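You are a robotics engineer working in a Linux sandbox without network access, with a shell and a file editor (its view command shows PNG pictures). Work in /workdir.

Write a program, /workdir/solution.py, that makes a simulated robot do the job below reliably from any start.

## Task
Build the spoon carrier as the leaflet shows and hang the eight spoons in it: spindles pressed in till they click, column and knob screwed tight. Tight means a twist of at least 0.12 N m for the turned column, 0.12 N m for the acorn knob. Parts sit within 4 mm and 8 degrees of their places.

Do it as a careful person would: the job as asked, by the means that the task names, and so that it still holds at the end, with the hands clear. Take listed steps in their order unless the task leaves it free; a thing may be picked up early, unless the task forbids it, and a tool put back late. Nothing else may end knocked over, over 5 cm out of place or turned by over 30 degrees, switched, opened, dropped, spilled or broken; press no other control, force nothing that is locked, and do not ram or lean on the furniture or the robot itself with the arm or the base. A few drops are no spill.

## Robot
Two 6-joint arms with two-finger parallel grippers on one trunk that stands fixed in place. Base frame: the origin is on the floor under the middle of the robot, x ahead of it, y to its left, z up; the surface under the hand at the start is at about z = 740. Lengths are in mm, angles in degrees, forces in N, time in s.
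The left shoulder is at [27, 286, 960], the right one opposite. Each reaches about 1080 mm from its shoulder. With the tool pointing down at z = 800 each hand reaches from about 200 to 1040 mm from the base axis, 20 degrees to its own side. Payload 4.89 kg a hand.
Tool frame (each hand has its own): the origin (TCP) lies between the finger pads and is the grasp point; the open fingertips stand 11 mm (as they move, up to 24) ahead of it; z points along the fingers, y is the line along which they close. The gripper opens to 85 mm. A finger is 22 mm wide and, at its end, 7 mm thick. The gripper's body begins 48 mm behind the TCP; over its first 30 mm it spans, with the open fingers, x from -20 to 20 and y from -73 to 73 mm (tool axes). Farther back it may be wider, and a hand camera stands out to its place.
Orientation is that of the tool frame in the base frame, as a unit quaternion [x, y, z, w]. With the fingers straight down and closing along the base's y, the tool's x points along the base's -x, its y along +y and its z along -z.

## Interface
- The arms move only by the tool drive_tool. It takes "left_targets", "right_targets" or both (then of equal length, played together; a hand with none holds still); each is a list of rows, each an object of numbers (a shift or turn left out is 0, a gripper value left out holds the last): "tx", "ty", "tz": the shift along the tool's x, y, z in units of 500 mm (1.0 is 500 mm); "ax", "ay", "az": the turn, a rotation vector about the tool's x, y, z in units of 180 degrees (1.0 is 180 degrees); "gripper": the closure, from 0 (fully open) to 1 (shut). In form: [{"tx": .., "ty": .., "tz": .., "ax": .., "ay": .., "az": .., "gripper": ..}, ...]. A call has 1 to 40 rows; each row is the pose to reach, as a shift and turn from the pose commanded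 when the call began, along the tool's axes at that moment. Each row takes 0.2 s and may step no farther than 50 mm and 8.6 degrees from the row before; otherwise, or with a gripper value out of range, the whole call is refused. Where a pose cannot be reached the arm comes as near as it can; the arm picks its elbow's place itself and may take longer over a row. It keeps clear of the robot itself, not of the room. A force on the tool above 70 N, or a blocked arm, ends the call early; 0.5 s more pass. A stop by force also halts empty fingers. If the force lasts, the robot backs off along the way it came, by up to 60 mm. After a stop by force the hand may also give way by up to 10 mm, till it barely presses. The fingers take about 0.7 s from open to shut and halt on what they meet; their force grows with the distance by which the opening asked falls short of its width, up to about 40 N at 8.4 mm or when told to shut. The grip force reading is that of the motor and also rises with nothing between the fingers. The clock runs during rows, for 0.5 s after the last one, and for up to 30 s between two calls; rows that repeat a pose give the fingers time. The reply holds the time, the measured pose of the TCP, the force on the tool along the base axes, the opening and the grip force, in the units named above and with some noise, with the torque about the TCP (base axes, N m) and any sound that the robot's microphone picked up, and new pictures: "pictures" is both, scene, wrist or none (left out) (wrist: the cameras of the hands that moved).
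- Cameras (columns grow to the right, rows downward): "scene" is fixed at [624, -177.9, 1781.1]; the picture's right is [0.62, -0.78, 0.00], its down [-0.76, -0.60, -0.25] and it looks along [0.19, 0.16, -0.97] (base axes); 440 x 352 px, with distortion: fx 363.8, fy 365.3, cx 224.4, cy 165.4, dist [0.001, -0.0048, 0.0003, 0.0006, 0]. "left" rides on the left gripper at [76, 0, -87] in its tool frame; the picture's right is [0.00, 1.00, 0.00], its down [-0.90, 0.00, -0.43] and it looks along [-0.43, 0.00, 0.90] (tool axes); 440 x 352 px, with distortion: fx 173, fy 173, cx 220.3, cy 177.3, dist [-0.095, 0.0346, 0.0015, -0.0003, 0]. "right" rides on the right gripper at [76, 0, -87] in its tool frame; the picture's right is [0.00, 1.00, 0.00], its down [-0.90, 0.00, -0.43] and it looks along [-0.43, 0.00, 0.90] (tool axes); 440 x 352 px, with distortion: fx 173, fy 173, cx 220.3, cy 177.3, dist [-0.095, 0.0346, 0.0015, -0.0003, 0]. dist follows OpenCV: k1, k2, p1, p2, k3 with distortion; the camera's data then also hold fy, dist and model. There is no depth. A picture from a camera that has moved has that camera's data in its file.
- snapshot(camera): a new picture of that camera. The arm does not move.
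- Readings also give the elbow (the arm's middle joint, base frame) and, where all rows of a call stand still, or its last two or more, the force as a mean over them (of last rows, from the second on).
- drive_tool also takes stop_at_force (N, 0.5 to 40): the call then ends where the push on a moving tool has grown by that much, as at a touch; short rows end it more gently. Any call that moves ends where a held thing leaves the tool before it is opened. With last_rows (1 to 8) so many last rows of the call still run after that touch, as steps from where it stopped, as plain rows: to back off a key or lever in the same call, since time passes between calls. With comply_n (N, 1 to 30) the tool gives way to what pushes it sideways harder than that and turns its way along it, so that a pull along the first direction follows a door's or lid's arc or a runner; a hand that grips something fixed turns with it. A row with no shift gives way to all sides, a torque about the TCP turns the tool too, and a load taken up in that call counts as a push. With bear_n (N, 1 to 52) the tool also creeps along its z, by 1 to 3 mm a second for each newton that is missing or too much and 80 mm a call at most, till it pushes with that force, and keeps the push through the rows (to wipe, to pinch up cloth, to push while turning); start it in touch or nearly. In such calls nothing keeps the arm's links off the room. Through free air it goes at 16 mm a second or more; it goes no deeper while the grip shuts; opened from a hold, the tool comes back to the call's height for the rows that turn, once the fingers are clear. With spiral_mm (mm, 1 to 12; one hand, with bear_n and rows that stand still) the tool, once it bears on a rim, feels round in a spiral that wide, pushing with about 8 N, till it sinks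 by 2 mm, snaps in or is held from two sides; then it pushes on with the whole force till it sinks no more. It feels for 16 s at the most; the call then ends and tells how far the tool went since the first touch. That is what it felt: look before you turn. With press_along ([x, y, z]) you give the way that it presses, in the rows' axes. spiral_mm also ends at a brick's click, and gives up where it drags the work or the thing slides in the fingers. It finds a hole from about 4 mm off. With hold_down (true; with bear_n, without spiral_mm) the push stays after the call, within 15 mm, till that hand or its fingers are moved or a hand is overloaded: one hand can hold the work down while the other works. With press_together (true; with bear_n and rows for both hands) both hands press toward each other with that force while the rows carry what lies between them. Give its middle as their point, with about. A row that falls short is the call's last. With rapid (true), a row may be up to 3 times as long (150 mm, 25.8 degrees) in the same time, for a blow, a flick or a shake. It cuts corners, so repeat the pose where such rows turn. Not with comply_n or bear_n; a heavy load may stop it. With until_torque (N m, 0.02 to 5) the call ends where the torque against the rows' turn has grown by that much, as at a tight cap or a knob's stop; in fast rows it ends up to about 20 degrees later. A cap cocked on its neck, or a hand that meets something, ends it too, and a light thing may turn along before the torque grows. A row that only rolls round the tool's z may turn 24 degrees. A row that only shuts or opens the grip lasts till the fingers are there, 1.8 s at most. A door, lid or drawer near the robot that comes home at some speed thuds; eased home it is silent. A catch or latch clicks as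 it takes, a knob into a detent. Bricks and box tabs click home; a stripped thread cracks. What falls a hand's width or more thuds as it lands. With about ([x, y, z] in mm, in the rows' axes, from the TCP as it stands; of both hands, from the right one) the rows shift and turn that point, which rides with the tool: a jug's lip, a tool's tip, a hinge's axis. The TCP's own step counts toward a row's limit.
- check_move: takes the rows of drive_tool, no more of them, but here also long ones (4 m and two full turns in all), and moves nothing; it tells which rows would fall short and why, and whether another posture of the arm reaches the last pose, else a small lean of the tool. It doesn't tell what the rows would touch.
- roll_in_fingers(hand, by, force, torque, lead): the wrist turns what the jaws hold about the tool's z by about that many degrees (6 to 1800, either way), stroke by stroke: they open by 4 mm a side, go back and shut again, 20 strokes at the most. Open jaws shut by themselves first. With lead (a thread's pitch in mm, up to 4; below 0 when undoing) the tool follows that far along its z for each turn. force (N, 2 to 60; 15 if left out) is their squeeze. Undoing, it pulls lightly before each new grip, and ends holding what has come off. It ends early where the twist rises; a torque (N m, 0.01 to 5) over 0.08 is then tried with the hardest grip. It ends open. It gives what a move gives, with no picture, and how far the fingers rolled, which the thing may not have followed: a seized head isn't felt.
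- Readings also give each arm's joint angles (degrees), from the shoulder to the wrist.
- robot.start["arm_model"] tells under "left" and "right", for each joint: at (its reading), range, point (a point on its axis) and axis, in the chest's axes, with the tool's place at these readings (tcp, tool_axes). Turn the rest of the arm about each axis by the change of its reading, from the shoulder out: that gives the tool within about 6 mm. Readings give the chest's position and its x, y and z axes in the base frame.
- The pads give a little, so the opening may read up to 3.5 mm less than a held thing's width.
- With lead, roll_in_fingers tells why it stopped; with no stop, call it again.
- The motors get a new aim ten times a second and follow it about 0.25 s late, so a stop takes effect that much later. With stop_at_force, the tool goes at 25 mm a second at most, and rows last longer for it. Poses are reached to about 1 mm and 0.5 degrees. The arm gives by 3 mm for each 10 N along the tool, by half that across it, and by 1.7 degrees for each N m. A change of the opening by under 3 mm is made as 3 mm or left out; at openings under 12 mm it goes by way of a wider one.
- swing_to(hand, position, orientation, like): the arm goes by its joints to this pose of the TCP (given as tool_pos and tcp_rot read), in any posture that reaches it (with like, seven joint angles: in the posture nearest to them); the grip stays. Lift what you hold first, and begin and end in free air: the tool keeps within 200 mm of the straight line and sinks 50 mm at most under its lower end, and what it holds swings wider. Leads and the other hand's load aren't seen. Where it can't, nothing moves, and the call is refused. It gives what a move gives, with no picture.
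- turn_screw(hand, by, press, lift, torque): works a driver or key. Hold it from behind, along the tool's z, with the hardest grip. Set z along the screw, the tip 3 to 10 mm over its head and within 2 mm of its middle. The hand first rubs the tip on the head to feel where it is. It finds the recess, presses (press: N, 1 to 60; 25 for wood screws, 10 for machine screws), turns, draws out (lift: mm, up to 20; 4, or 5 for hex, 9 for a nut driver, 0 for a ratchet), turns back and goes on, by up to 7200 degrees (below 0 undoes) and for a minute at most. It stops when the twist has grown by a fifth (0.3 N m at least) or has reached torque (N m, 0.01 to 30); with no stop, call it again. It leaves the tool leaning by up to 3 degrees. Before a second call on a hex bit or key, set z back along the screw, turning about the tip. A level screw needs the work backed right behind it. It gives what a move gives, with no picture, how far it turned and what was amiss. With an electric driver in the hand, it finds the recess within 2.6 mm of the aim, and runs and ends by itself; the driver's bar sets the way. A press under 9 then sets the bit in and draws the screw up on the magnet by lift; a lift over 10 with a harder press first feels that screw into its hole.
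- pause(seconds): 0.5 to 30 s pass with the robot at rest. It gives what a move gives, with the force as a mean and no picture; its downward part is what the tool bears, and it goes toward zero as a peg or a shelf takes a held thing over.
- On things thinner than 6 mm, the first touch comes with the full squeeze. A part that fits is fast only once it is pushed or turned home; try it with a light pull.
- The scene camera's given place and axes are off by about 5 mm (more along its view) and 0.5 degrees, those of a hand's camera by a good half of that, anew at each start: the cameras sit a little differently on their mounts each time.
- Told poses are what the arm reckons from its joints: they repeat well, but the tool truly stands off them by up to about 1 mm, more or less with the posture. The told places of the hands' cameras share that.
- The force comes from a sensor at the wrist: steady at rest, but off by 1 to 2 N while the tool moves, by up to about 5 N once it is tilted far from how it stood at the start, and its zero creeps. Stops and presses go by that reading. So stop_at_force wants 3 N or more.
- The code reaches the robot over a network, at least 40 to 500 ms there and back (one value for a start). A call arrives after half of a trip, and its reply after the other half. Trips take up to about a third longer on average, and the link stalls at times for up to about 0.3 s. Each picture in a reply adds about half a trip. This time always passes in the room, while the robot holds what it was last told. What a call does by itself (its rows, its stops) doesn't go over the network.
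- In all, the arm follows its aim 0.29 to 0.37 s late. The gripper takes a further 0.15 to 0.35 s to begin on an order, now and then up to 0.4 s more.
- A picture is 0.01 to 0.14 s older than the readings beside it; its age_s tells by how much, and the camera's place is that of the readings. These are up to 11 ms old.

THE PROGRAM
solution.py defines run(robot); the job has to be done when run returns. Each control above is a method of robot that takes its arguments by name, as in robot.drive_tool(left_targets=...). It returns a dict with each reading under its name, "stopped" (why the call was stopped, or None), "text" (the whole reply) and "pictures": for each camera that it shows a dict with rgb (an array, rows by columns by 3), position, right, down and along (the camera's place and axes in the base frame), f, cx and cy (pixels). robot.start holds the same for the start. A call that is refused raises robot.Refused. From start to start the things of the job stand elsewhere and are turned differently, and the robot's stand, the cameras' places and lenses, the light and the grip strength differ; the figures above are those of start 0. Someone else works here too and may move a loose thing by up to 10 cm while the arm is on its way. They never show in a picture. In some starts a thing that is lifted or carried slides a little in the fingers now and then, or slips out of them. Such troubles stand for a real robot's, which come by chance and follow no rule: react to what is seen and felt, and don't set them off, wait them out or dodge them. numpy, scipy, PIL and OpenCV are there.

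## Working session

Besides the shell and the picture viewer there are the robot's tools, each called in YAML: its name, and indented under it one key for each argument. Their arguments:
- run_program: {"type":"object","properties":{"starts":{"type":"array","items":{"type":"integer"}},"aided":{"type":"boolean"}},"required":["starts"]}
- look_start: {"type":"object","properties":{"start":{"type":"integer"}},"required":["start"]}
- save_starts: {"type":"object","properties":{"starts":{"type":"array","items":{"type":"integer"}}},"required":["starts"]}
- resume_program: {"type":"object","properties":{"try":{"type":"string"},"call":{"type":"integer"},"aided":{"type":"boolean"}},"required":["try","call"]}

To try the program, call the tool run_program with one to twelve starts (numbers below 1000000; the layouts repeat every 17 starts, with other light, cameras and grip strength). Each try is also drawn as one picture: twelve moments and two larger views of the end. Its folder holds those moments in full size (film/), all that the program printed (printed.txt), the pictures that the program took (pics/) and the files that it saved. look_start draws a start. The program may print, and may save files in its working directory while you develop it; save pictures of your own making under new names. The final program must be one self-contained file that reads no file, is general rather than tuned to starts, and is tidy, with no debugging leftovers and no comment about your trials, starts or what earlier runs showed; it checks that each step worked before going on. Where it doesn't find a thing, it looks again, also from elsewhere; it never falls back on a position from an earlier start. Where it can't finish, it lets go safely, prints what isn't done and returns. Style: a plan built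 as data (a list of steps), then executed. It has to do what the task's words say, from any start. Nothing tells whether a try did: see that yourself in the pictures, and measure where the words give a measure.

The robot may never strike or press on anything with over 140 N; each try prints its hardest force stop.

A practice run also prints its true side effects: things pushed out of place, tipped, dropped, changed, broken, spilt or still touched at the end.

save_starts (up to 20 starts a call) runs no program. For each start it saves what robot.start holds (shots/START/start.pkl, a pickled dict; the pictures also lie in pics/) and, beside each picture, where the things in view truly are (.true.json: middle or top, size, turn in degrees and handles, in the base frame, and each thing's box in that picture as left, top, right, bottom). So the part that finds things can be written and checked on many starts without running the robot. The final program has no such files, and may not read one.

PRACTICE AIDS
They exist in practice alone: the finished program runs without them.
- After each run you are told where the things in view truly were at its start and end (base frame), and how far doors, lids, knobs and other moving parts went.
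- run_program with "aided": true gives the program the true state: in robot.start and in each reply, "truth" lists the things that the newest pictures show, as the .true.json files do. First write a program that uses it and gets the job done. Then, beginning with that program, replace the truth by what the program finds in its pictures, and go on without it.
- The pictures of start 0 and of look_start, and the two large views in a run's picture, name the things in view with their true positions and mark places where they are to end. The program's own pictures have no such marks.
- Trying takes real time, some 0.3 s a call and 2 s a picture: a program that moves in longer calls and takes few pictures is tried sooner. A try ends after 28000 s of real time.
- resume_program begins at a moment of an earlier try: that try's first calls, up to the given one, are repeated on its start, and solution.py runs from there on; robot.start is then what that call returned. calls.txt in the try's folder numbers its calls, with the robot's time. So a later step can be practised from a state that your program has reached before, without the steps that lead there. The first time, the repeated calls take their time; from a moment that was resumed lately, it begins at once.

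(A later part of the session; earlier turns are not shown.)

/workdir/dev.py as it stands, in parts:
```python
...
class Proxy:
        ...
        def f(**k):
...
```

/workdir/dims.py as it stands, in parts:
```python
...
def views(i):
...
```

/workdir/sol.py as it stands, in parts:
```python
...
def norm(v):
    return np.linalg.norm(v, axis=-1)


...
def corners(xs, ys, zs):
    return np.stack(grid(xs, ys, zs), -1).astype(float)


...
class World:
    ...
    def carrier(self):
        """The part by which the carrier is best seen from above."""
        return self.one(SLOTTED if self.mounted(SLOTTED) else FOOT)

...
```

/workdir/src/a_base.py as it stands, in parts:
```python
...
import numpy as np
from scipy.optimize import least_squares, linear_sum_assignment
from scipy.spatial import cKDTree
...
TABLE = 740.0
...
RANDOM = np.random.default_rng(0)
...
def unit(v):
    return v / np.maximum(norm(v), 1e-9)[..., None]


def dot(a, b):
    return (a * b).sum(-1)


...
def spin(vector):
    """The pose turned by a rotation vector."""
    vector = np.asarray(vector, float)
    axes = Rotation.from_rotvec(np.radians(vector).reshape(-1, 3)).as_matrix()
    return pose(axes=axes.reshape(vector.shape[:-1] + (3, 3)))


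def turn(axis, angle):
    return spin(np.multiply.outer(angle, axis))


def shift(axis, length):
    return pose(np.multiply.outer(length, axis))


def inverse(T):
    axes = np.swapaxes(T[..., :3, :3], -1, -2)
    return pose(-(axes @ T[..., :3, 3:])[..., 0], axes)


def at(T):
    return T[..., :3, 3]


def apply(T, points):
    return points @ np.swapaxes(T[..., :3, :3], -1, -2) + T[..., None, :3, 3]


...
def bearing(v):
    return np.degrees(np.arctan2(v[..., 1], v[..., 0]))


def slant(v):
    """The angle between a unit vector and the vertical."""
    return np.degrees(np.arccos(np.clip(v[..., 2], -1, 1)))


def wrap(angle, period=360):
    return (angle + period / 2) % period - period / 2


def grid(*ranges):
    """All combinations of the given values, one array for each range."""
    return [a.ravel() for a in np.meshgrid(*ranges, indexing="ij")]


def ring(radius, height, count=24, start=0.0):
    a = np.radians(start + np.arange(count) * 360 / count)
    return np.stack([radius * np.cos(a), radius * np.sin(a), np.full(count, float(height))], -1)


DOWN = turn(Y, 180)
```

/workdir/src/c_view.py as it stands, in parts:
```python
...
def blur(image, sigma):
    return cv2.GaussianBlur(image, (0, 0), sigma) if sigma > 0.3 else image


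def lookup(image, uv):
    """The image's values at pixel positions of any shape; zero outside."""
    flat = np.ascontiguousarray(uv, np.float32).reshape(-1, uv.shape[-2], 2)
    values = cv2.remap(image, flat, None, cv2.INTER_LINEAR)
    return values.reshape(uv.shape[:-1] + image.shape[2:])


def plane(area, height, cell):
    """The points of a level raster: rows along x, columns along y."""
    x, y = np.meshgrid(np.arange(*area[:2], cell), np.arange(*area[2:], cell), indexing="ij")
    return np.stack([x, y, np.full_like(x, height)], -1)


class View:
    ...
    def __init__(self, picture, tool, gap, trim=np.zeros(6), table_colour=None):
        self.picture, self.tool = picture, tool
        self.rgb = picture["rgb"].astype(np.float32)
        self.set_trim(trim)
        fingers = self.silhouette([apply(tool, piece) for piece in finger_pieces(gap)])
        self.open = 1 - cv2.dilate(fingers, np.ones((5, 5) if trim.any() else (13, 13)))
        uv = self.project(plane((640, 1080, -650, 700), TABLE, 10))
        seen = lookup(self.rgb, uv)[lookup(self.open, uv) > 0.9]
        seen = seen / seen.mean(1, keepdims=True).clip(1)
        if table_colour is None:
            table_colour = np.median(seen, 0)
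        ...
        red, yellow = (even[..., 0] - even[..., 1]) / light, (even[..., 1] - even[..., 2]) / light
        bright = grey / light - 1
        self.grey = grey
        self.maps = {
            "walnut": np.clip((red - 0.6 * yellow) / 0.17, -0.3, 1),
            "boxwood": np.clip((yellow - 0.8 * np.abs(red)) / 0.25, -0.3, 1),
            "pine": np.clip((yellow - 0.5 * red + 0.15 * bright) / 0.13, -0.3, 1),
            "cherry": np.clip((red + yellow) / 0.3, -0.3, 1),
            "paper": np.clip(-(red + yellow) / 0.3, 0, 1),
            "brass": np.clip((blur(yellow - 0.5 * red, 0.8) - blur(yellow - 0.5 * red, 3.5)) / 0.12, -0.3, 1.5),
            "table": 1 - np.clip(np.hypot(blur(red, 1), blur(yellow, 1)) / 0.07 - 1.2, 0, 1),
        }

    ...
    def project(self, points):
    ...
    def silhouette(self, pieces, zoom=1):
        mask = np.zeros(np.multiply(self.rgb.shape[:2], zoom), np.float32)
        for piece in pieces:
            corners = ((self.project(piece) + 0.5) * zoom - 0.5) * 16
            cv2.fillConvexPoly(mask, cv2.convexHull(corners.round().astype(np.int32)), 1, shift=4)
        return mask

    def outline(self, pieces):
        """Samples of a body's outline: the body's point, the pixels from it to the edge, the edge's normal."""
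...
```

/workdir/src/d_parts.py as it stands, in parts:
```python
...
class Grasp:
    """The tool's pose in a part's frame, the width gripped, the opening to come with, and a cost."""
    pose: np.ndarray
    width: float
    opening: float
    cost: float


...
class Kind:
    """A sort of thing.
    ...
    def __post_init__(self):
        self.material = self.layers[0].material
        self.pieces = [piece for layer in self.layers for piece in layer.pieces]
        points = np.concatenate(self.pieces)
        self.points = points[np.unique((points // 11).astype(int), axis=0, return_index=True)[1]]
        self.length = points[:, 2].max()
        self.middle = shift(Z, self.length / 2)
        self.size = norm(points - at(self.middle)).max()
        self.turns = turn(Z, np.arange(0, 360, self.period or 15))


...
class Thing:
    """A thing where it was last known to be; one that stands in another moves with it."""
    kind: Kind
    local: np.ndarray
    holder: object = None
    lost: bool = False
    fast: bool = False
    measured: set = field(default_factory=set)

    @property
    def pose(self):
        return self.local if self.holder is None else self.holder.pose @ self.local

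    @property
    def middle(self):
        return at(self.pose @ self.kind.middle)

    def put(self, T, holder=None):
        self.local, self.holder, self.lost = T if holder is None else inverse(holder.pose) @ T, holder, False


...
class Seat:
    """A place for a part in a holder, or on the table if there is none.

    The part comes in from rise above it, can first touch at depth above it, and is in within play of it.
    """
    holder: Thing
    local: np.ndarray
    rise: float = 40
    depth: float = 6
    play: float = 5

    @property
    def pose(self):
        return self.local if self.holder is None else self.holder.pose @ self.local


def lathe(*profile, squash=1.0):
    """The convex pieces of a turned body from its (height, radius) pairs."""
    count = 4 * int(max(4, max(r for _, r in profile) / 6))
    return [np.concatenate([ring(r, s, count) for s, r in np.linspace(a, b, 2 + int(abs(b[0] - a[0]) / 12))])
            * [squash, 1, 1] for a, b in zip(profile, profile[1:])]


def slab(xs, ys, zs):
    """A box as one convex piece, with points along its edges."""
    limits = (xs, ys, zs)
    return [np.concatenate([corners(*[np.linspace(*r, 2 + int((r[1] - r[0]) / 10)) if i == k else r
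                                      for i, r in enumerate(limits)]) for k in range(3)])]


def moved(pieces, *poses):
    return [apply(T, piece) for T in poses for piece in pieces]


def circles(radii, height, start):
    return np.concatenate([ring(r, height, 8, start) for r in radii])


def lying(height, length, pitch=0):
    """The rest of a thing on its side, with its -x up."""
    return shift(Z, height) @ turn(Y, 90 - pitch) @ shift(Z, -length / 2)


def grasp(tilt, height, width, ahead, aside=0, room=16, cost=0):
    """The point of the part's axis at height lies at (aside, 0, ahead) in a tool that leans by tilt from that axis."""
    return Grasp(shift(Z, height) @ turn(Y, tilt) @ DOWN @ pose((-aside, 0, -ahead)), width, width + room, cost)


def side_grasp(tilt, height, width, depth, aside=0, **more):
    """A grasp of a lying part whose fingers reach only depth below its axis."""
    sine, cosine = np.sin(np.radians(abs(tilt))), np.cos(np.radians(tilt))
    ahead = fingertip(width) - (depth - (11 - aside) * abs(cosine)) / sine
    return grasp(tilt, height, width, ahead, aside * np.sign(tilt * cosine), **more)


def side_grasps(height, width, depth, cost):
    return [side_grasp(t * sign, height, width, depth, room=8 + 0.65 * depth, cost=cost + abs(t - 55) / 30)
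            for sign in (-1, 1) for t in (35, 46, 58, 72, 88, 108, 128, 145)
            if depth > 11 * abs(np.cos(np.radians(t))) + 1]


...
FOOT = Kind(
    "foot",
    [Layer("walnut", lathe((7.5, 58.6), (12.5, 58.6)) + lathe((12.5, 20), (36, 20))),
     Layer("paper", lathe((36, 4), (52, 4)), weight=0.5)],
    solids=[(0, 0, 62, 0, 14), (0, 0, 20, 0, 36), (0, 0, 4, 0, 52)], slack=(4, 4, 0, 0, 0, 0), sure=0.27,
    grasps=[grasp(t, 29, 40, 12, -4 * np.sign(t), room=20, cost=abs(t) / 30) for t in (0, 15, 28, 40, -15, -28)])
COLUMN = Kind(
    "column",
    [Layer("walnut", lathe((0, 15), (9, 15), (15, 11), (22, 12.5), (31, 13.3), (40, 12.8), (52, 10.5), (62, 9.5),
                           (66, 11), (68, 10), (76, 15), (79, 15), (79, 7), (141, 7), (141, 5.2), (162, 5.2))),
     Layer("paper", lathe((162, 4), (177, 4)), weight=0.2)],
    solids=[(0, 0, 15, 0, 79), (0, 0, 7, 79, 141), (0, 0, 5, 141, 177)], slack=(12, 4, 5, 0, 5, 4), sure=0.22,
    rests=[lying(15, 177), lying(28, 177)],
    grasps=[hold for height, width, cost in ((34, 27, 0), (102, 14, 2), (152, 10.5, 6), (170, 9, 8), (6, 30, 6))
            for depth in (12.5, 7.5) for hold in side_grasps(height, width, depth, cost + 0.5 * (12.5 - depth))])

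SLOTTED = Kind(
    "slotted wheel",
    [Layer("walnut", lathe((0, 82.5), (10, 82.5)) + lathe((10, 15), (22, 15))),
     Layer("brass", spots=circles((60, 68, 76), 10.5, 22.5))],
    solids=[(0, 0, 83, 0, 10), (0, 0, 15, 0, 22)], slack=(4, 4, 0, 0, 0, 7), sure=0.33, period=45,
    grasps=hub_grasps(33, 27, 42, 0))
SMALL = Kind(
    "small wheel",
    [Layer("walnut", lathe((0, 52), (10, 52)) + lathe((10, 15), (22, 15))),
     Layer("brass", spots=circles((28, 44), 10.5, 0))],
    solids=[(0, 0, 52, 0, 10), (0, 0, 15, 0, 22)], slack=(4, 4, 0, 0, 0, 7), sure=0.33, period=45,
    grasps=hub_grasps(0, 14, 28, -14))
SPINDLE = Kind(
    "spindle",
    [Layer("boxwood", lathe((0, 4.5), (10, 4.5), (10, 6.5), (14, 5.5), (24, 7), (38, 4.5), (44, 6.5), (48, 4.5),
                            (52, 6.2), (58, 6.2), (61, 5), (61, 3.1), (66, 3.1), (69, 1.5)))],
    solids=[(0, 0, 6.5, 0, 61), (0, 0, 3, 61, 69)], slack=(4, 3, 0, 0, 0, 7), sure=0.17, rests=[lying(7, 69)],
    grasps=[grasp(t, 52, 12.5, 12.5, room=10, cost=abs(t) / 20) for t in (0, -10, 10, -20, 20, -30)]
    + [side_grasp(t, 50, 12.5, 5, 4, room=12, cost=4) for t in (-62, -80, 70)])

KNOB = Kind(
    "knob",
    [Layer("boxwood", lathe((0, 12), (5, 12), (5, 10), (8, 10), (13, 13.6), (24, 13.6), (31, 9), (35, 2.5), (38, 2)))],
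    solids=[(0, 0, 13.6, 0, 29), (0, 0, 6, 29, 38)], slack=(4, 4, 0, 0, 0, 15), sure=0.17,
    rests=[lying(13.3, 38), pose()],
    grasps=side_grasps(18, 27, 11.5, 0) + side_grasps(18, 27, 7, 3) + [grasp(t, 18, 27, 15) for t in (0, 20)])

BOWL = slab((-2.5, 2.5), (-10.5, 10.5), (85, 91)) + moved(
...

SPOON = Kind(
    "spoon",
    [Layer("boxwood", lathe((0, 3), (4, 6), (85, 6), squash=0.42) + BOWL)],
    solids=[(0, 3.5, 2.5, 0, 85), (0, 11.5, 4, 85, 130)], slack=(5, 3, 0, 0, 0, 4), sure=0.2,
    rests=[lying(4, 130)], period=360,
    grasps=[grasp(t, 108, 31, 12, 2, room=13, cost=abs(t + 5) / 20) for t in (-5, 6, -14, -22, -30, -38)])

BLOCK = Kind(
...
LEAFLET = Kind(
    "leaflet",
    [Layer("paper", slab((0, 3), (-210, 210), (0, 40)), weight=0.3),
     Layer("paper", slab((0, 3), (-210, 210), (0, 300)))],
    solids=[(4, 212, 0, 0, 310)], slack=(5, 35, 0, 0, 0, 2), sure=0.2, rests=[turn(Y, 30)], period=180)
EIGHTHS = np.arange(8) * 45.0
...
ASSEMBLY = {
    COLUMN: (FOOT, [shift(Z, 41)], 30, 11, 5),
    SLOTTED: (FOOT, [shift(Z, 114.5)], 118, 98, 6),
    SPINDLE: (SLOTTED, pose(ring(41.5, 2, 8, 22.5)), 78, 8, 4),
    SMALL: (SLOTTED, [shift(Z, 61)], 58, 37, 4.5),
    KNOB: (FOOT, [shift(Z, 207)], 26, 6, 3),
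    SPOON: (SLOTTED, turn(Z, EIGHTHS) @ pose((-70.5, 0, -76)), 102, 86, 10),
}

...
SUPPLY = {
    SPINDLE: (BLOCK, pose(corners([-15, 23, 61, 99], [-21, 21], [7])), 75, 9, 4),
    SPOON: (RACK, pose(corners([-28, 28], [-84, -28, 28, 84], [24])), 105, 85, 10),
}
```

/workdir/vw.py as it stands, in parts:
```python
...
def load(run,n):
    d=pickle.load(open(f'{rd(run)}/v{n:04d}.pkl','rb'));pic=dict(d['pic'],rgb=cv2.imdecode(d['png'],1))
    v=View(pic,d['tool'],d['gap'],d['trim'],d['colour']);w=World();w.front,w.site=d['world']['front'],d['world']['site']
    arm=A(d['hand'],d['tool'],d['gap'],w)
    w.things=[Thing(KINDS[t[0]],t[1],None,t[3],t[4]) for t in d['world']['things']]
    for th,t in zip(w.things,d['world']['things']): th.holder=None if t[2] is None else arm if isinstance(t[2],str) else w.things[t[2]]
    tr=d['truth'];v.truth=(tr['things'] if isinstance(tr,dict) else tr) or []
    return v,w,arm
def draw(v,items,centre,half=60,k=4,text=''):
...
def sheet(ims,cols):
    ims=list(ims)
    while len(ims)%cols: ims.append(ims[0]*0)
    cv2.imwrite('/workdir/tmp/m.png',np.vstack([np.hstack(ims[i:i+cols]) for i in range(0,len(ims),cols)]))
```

View /workdir/tmp/m.png

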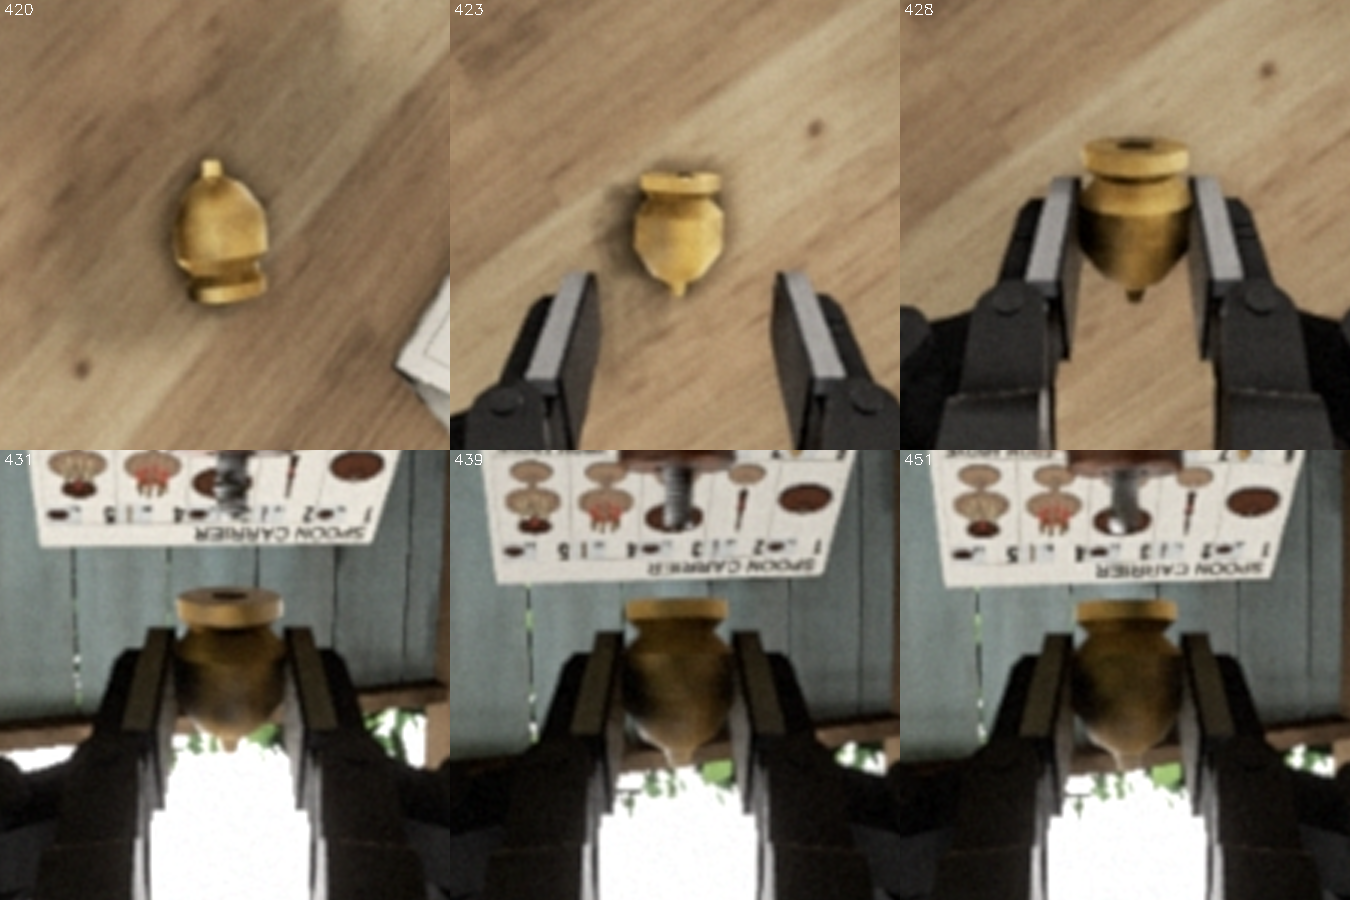

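```bash
cd /workdir; grep " look$" runs/027_start66/log.txt | awk '$1>252{print $1}' | head -24 | tr '\n' ' '; cat > v2.py <<'EOF'
from vw import *
ims=[]
c=eval(sys.argv[2])
for n in map(int,sys.argv[3:]):
    v,w,arm=load(sys.argv[1],n)
    ims.append(draw(v,[],c,half=75,k=3,text=n))
    for t in v.truth:
        if norm(np.array(t['centre'])-c)<15: print(n,t)
sheet(ims,3)
EOF
python v2.py 027_start66 "np.array([842,308,791.])" 254 256 258 260 | cut -c1-400
```

```text
254 256 258 260 262 264 266 269 272 274 276 279 282 284 286 288 290 292 294 297 300 302 304 307 254 {'name': 'turned spindle', 'centre': [842.0, 309.0, 791.0], 'size': [14.0, 14.0, 69.0], 'yaw': -113.0, 'tilt': 1, 'foot_top_z': [756.0, 825.0]}
256 {'name': 'turned spindle', 'centre': [842.0, 308.0, 791.0], 'size': [14.0, 14.0, 69.0], 'yaw': -113.0, 'tilt': 0, 'foot_top_z': [756.0, 825.0]}
258 {'name': 'turned spindle', 'centre': [842.0, 308.0, 791.0], 'size': [14.0, 14.0, 69.0], 'yaw': -113.0, 'tilt': 0, 'foot_top_z': [756.0, 825.0]}
260 {'name': 'turned spindle', 'centre': [842.0, 308.0, 791.0], 'size': [14.0, 14.0, 69.0], 'yaw': -113.0, 'tilt': 0, 'foot_top_z': [756.0, 825.0]}
```

View /workdir/tmp/m.png

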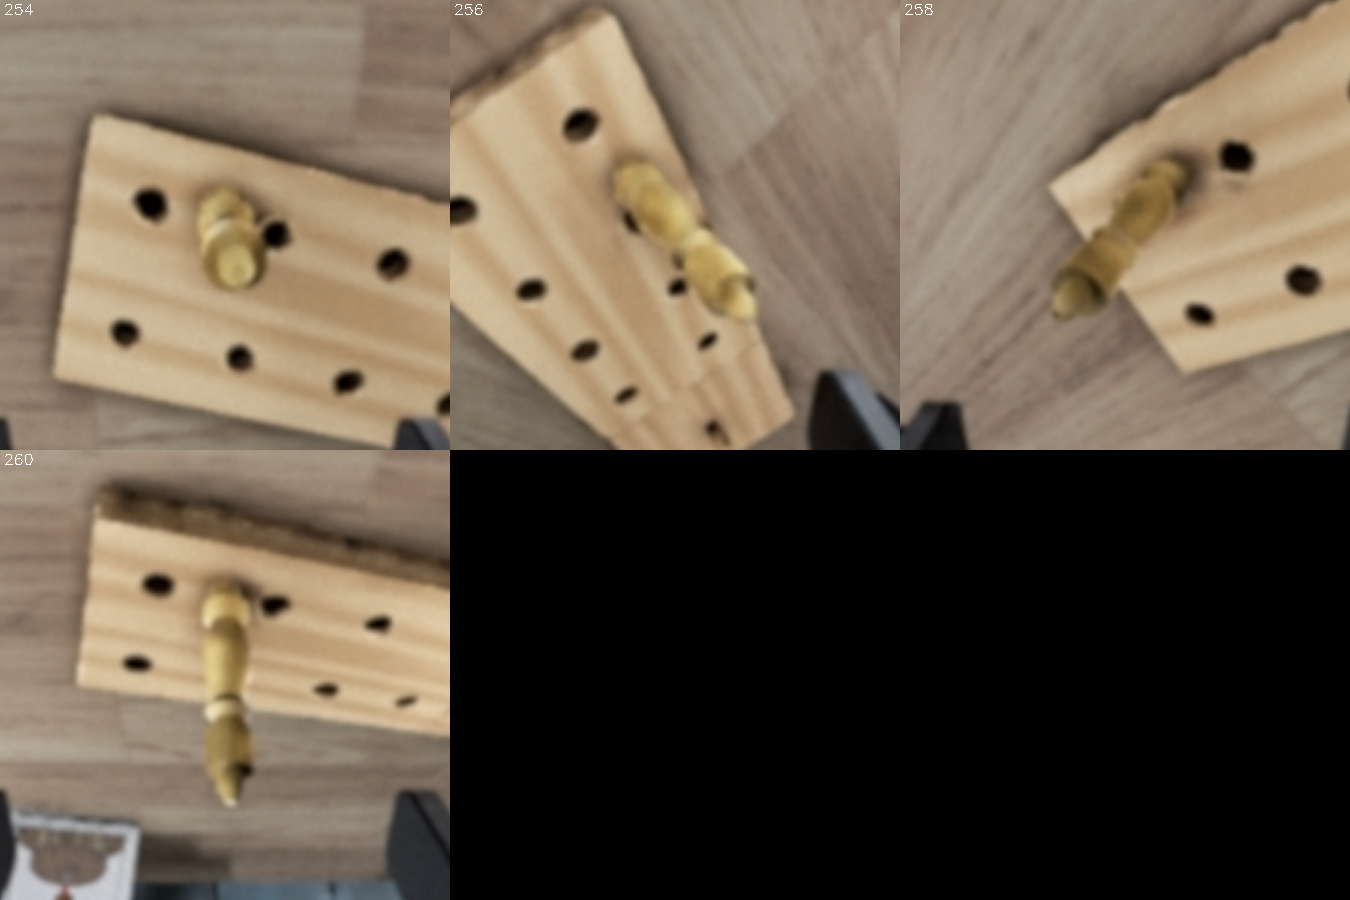

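```bash
cd /workdir; cp -r src src_old1; python - <<'EOF'
import re
p='src/d_parts.py'; s=open(p).read()
s=s.replace('''    """The tool's pose in a part's frame, the width gripped, the opening to come with, and a cost."""
    pose: np.ndarray
    width: float
    opening: float
    cost: float
''','''    """The tool's pose in a part's frame, the width gripped and the opening to come with.

    Only a firm grasp will do for setting the part into the carrier.
    """
    pose: np.ndarray
    width: float
    opening: float
    cost: float = 0
    firm: bool = True
''')
s=s.replace('''        self.turns = turn(Z, np.arange(0, 360, self.period or 15))
''','''        self.slender = self.length > 2 * norm(points[:, :2]).max()
        self.turns = turn(Z, np.arange(0, 360, self.period or 15))
''')
s=s.replace('''    measured: set = field(default_factory=set)
''','''    seen_by: set = field(default_factory=set)
''')
s=s.replace('''    def put(self, T, holder=None):
        self.local, self.holder, self.lost = T if holder is None else inverse(holder.pose) @ T, holder, False
''','''    @property
    def root(self):
        return self.holder.root if isinstance(self.holder, Thing) else self

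    def put(self, T, holder=None, lost=False):
        self.local, self.holder, self.lost = T if holder is None else inverse(holder.pose) @ T, holder, lost
''')
s=s.replace('''    rise: float = 40
    depth: float = 6
    play: float = 5

    @property
    def pose(self):
        return self.local if self.holder is None else self.holder.pose @ self.local
''','''    rise: float = 40
    depth: float = 8
    play: float = 20

    @property
    def pose(self):
        return self.local if self.holder is None else self.holder.pose @ self.local

    @property
    def in_carrier(self):
        return self.holder is not None and self.holder.root.kind is FOOT


def distance(things, points, far):
    """From each point to the nearest of the things, up to far."""
    flat = points.reshape(-1, 3)
    out, far = np.full(len(flat), np.inf), np.broadcast_to(far, points.shape[:-1]).ravel()
    low = flat[:, 2] - far
    for thing in things:
        T = thing.pose
        near = np.flatnonzero(low < apply(T, thing.kind.points)[:, 2].max() + 10)
        near = near[norm(flat[near] - thing.middle) < thing.kind.size + far[near]]
        if not len(near):
            continue
        local = (flat[near] - at(T)) @ T[:3, :3]
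        for length, width, radius, bottom, top in thing.kind.solids:
            beside = (norm((np.abs(local[:, :2]) - (length, width)).clip(0)) - radius).clip(0)
            over = np.maximum(bottom - local[:, 2], local[:, 2] - top).clip(0)
            out[near] = np.minimum(out[near], np.hypot(beside, over))
    return np.minimum(out, far).reshape(points.shape[:-1])
''')
s=s.replace('''def lying(height, length, pitch=0):
    """The rest of a thing on its side, with its -x up."""
    return shift(Z, height) @ turn(Y, 90 - pitch) @ shift(Z, -length / 2)


def grasp(tilt, height, width, ahead, aside=0, room=16, cost=0):
    """The point of the part's axis at height lies at (aside, 0, ahead) in a tool that leans by tilt from that axis."""
    return Grasp(shift(Z, height) @ turn(Y, tilt) @ DOWN @ pose((-aside, 0, -ahead)), width, width + room, cost)
''','''def lying(height, length):
    """The rest of a thing on its side, with its -x up."""
    return shift(Z, height) @ turn(Y, 90) @ shift(Z, -length / 2)


def grasp(tilt, height, width, ahead, aside=0, room=16, **more):
    """The part's axis, at height, passes through (aside, 0, ahead) of a tool that leans from it by tilt."""
    return Grasp(shift(Z, height) @ turn(Y, tilt) @ DOWN @ pose((-aside, 0, -ahead)), width, width + room, **more)
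''')
s=s.replace('''def side_grasps(height, width, depth, cost):
    return [side_grasp(t * sign, height, width, depth, room=8 + 0.65 * depth, cost=cost + abs(t - 55) / 30)
''','''def side_grasps(height, width, depth, cost, firm=False):
    return [side_grasp(t * sign, height, width, depth, room=8 + 0.65 * depth, cost=cost + abs(t - 55) / 30, firm=firm)
''')
s=s.replace('''    grasps=[hold for height, width, cost in ((34, 27, 0), (102, 14, 2), (152, 10.5, 6), (170, 9, 8), (6, 30, 6))
            for depth in (12.5, 7.5) for hold in side_grasps(height, width, depth, cost + 0.5 * (12.5 - depth))])
''','''    grasps=[hold for height, width, cost in ((34, 27, 0), (102, 14, 1), (152, 10.5, 6), (170, 9, 8), (6, 30, 6))
            for depth in (12.5, 7.5)
            for hold in side_grasps(height, width, depth, cost + 0.5 * (12.5 - depth), firm=height == 34)])
''')
s=s.replace('''    + [side_grasp(t, 50, 12.5, 5, 4, room=12, cost=4) for t in (-62, -80, 70)])
''','''    + [side_grasp(t * sign, 50, 12.5, 5.5, aside, room=12, cost=4 + abs(t - 70) / 30)
       for t, aside in ((42, 7), (56, 6), (72, 3), (88, 0), (112, 5)) for sign in (-1, 1)])
''')
s=s.replace('''    rests=[lying(13.3, 38), pose()],
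    grasps=side_grasps(18, 27, 11.5, 0) + side_grasps(18, 27, 7, 3) + [grasp(t, 18, 27, 15) for t in (0, 20)])
''','''    rests=[pose(), lying(13.3, 38)],
    grasps=[grasp(t, 18, 27, 15, cost=abs(t) / 15) for t in (0, 15, -15)]
    + side_grasps(18, 27, 11.5, 0) + side_grasps(18, 27, 7, 3))
''')
s=s.replace('''    rests=[lying(4, 130)], period=360,
    grasps=[grasp(t, 108, 31, 12, 2, room=13, cost=abs(t + 5) / 20) for t in (-5, 6, -14, -22, -30, -38)])
''','''    rests=[lying(4, 130), lying(4, 130) @ turn(Z, 180)], period=360,
    grasps=[grasp(t, 108, 31, 12, 2, room=13, cost=abs(t + 5) / 20) for t in (-5, 6, -14, -22, -30, -38)]
    + [side_grasp(t * sign, 109, 31, 3.2, aside, room=13, cost=4 + abs(t - 90) / 15)
       for t, aside in ((45, 8), (62, 7), (78, 4), (90, 0)) for sign in (-1, 1)])
''')
s=s.replace('''    SLOTTED: (FOOT, [shift(Z, 114.5)], 118, 98, 6),
    SPINDLE: (SLOTTED, pose(ring(41.5, 2, 8, 22.5)), 78, 8, 4),
    SMALL: (SLOTTED, [shift(Z, 61)], 58, 37, 4.5),
    KNOB: (FOOT, [shift(Z, 207)], 26, 6, 3),
    SPOON: (SLOTTED, turn(Z, EIGHTHS) @ pose((-70.5, 0, -76)), 102, 86, 10),
''','''    SLOTTED: (FOOT, [shift(Z, 114.5)], 120, 98, 14),
    SPINDLE: (SLOTTED, pose(ring(41.5, 2, 8, 22.5)), 84, 8, 2.5),
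    SMALL: (SLOTTED, [shift(Z, 61)], 60, 37, 4),
    KNOB: (FOOT, [shift(Z, 207)], 28, 6, 3),
    SPOON: (SLOTTED, turn(Z, EIGHTHS) @ pose((-70.5, 0, -76)), 106, 86, 15),
''')
s=s.replace("COLUMN: (FOOT, [shift(Z, 41)], 30, 11, 5),","COLUMN: (FOOT, [shift(Z, 41)], 32, 11, 4),")
s=s.replace("[-21, 21], [7])), 75, 9, 4),","[-21, 21], [7])), 82, 9, 4),").replace("[24])), 105, 85, 10),","[24])), 108, 85, 15),")
open(p,'w').write(s)

p='src/c_view.py'; s=open(p).read()
s=s.replace('''        self.picture, self.tool = picture, tool
''','''        self.picture, self.tool = picture, tool
''')
s=s.replace('''            "paper": np.clip(-(red + yellow) / 0.3, 0, 1),
''','''            "paper": np.clip(-(red + yellow) / 0.3, 0, 1),
            "paint": red - blur(red, 4),
''')
open(p,'w').write(s)
EOF
cat > src/e_fit.py <<'EOF'


# ---------------------------------------------------------------- finding and measuring

def in_sight(view, points, others):
    """Which of the points none of the other things hides."""
    rays = points[:, None] + unit(view.eye - points)[:, None] * np.arange(4, 130, 5)[:, None]
    return distance(others, rays, 1).min(1) > 0


def fit(layers, start, views, spread, about, others=()):
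    """Moves a model till its outlines and studs lie on the pictures; returns its pose and a score.

    spread holds the uncertainty of the three shifts and three turns in the frame about.
    """
    spread = np.array(spread, float)
    free = spread > 0
    mean, cover = np.zeros(free.sum()), np.eye(free.sum())

    def poses(guesses):
        full = np.zeros((len(guesses), 6))
        full[:, free] = guesses * spread[free]
        return about @ pose(full[:, :3]) @ spin(full[:, 3:]) @ inverse(about) @ start

    for sigma, reach in ((2.2, 2.4), (1.2, 1.5), (0.7, 1.1)):
        now, probes = poses(mean[None])[0], []
        for view, layer in itertools.product(views, layers):
            if layer.pieces:
                points, offsets, normals = view.outline(moved(layer.pieces, now))
            else:
                points, offsets, normals = apply(now, layer.spots), np.zeros((len(layer.spots), 2)), None
            if not len(points):
                continue
            seen = (lookup(view.open, (view.project(points) + offsets)[None])[0] > 0.9) & in_sight(view, points, others)
            if seen.sum() >= 4:
                probes.append((view, blur(view.maps[layer.material], sigma if layer.pieces else sigma - 0.6),
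                               apply(inverse(now), points[seen]), offsets[seen],
                               None if normals is None else normals[seen] * reach, layer.weight * seen.mean()))
        if not probes:
            return start, 0.0
        evidence = sum(probe[-1] for probe in probes)

        def score(guesses):
            total, candidates = 0, poses(guesses)
            for view, image, points, offsets, across, weight in probes:
                uv = view.project(apply(candidates, points)) + offsets
                value = lookup(image, uv) if across is None else lookup(image, uv - across) - lookup(image, uv + across)
                total = total + weight * value.mean(1)
            return total / evidence

        for _ in range(6):
            guesses = RANDOM.multivariate_normal(mean, cover, 50 * len(mean))
            best = guesses[np.argsort(0.004 * dot(guesses, guesses) - score(guesses))[:6 * len(mean)]]
            cover = 0.3 * cover + 0.7 * (best - mean).T @ (best - mean) / len(best)
            mean = best.mean(0)
        cover = 2 * cover + 0.002 * np.eye(len(mean))
    return poses(mean[None])[0], float(score(mean[None])[0]) * min(1, evidence / 0.4)


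def upright(T):
    return slant(T[..., :3, 2]) < 45


def fit_level(kind, start, views, others):
    """Fits a thing that rests on a level surface."""
    level = pose(at(start @ kind.middle)) @ turn(Z, bearing(start[:3, 1]) - 90)
    return fit(kind.layers, start, views, kind.slack, level, others)


def fit_freely(kind, start, views, others):
    """Fits a thing that may lie or lean in any way."""
    spread = (3, 3, 7, 5, 5, 20 * bool(kind.period)) if kind.slender else (8, 8, 12, 8, 8, 7 * bool(kind.period))
    return fit(kind.layers, start, views, spread, start @ kind.middle, others)


def level_map(views, masks, material, raster):
    """How much each point of a raster looks like a material, over all views that show it."""
    total = weight = 0
    for view, mask in zip(views, masks):
        uv = view.project(raster)
        share = lookup(mask, uv) * unit(view.eye - raster)[..., 2] ** 6
        total, weight = total + share * lookup(view.maps[material], uv), weight + share
    return (total / (weight + 0.02)).astype(np.float32)


def unhidden(views, things):
    pieces = [piece for thing in things for piece in moved(thing.kind.pieces, thing.pose)]
    return [view.open * (1 - cv2.dilate(view.silhouette(pieces), np.ones((5, 5)))) for view in views]


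def template(pieces, half, cell, rim):
    """Weights that compare a body, seen from above, with a rim around it."""
    inside = np.zeros((2 * half + 1,) * 2, np.uint8)
    for piece in pieces:
        hull = cv2.convexHull(((piece[:, 1::-1] / cell + half) * 16).round().astype(np.int32))
        cv2.fillConvexPoly(inside, hull, 1, shift=4)
    depth, away = (cv2.distanceTransform(mask, cv2.DIST_L2, 3) * cell for mask in (inside, 1 - inside))
    band, border = (depth > 0) & (depth < 4 * rim), (away > 0) & (away < rim)
    return (band / band.sum() - border / border.sum()).astype(np.float32)


def search(kind, views, others, area, rests=None, family=()):
    """The likeliest pose of a thing that rests within an area of the table, and its score."""
    cell, rim = (2.0, 7) if kind.material == "boxwood" else (3.0, 9)
    distinct = ({"walnut", "boxwood"}, {"walnut", "pine"})
    masks = unhidden(views, [thing for thing in others if {kind.material, thing.kind.material} not in distinct])
    guesses = []
    for rest in rests or kind.rests:
        pieces = moved(kind.layers[0].pieces, rest)
        half = int((norm(np.concatenate(pieces)[:, :2]).max() + rim) / cell) + 2
        level = 0 if kind is LEAFLET else pieces[0][:, 2].max() if upright(rest) else at(rest)[2]
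        raster = plane(np.add(area, np.multiply([-1, 1, -1, 1], half * cell)), TABLE + level, cell)
        image = level_map(views, masks, kind.material, raster)
        period = kind.period if upright(rest) else 360
        yaws = np.zeros(1) if period < 90 else np.arange(-period / 2, period / 2, max(3, 200 / half))
        scores = np.array([cv2.matchTemplate(image, template(moved(pieces, turn(Z, yaw)), half, cell, rim),
                                             cv2.TM_CCORR) for yaw in yaws])
        nudges = turn(Z, [-15, 0, 15]) if period == 45 else shift(X, [-20, 0, 20]) if kind is COLUMN else [pose()]
        for _ in range(4):
            k, i, j = np.unravel_index(scores.argmax(), scores.shape)
            place = pose(raster[i + half, j + half] - level * Z) @ turn(Z, yaws[k])
            guesses += [(scores[k, i, j], place @ nudge @ rest) for nudge in nudges]
            alike = np.abs(wrap(yaws - yaws[k], max(period, 90))) < 40
            scores[alike, max(i - 10, 0):i + 11, max(j - 10, 0):j + 11] = -1
    best = max(score for score, _ in guesses)
    fits = [fit_level(kind, T, views, [*others, *family]) + (score,)
            for score, T in guesses if score >= min(best, 0.6 * best)]
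    return max(fits, key=lambda f: f[1] + f[2] / 2)[:2]


def rods(kind, views, others, area):
    """Guesses for a slender thing in any pose: straight runs in space that show its material in all views."""
    cell = 3.0 if area[3] - area[2] < 400 else 5.0
    space = np.array([plane(area, TABLE + height, cell) for height in np.arange(3, 210, cell)])
    masks = unhidden(views, [thing for thing in others if thing.kind.material in (kind.material, "paper")])
    total, weight = 0, 0.7
    for view, mask in zip(views, masks):
        width = int(45 * view.picture["f"] / (view.eye[2] - TABLE)) | 1
        narrow = cv2.morphologyEx(blur(view.maps[kind.material].clip(0), 1), cv2.MORPH_TOPHAT, np.ones((width, width)))
        uv = view.project(space)
        total, weight = total + lookup(narrow * mask, uv), weight + lookup(mask, uv)
    volume = total / weight
    middles = space.reshape(-1, 3)[np.argsort(volume, None)[-2400::4]]
    heading, lean = grid(np.arange(0, 360, 7.5), np.arange(0, 91, 10))
    frames = turn(Z, heading) @ turn(Y, lean)
    along = np.linspace(-0.45, 0.45, 9)[:, None] * kind.length * frames[:, None, :3, 2]
    cells = ((middles[:, None, None] + along - space[0, 0, 0]) / cell)[..., [2, 0, 1]]
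    scores = map_coordinates(volume, np.moveaxis(cells, -1, 0), order=0).mean(-1)
    guesses = []
    for _ in range(3):
        i, k = np.unravel_index(scores.argmax(), scores.shape)
        rolls = (0, 60, 120) if kind.period else (0,)
        guesses += [pose(middles[i]) @ frames[k] @ turn(Y, end) @ turn(Z, roll) @ inverse(kind.middle)
                    for end in (0, 180) for roll in rolls]
        scores[norm(middles - middles[i]) < kind.length / 6] = -1
    return guesses


def facing(T, views, others):
    """Turns a spoon's pose over unless its painted side shows where that pose puts it."""
    vote = 0
    for view in views:
        spots = apply(T, PAINT)
        paint = lookup(view.maps["paint"], view.project(apply(T, PAINT + np.linspace(-4, 4, 5)[:, None, None] * Z)))
        seen = in_sight(view, spots, others) * lookup(view.open, view.project(spots)[None])[0]
        vote += (seen * (paint.max(0) - 0.12) * (unit(spots - view.eye) @ T[:3, 0])).sum()
    return T if vote >= 0 else T @ turn(Z, 180)


def front_edge(views, things):
    """A frame on the table's front edge, its x pointing onto the table."""
    cell = 4.0
    raster = plane((500, 760, -500, 500), TABLE, cell)
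    step = np.diff(blur(level_map(views, unhidden(views, things), "table", raster), 1.5), axis=0)
    xs, slopes = grid(np.arange(540, 720, 2.0), np.linspace(-0.2, 0.2, 41))
    rows = (xs[:, None] + slopes[:, None] * raster[0, :, 1] - raster[0, 0, 0]) / cell - 0.5
    best = lookup(step, np.stack(np.broadcast_arrays(np.arange(step.shape[1]), rows), -1)).sum(1).argmax()
    return pose((xs[best], 0, TABLE)) @ turn(Z, -np.degrees(np.arctan(slopes[best])))
EOF
sed -i 's/^from scipy.optimize import/from scipy.ndimage import map_coordinates\nfrom scipy.optimize import/' src/a_base.py
python - <<'EOF'
p='/workdir/src/d_parts.py'; s=open(p).read()
s=s.replace('''SPOON = Kind(
''','''PAINT = corners([0], [0], [28, 42, 56])

SPOON = Kind(
''')
open(p,'w').write(s)
EOF
```

```text
(no output)
```

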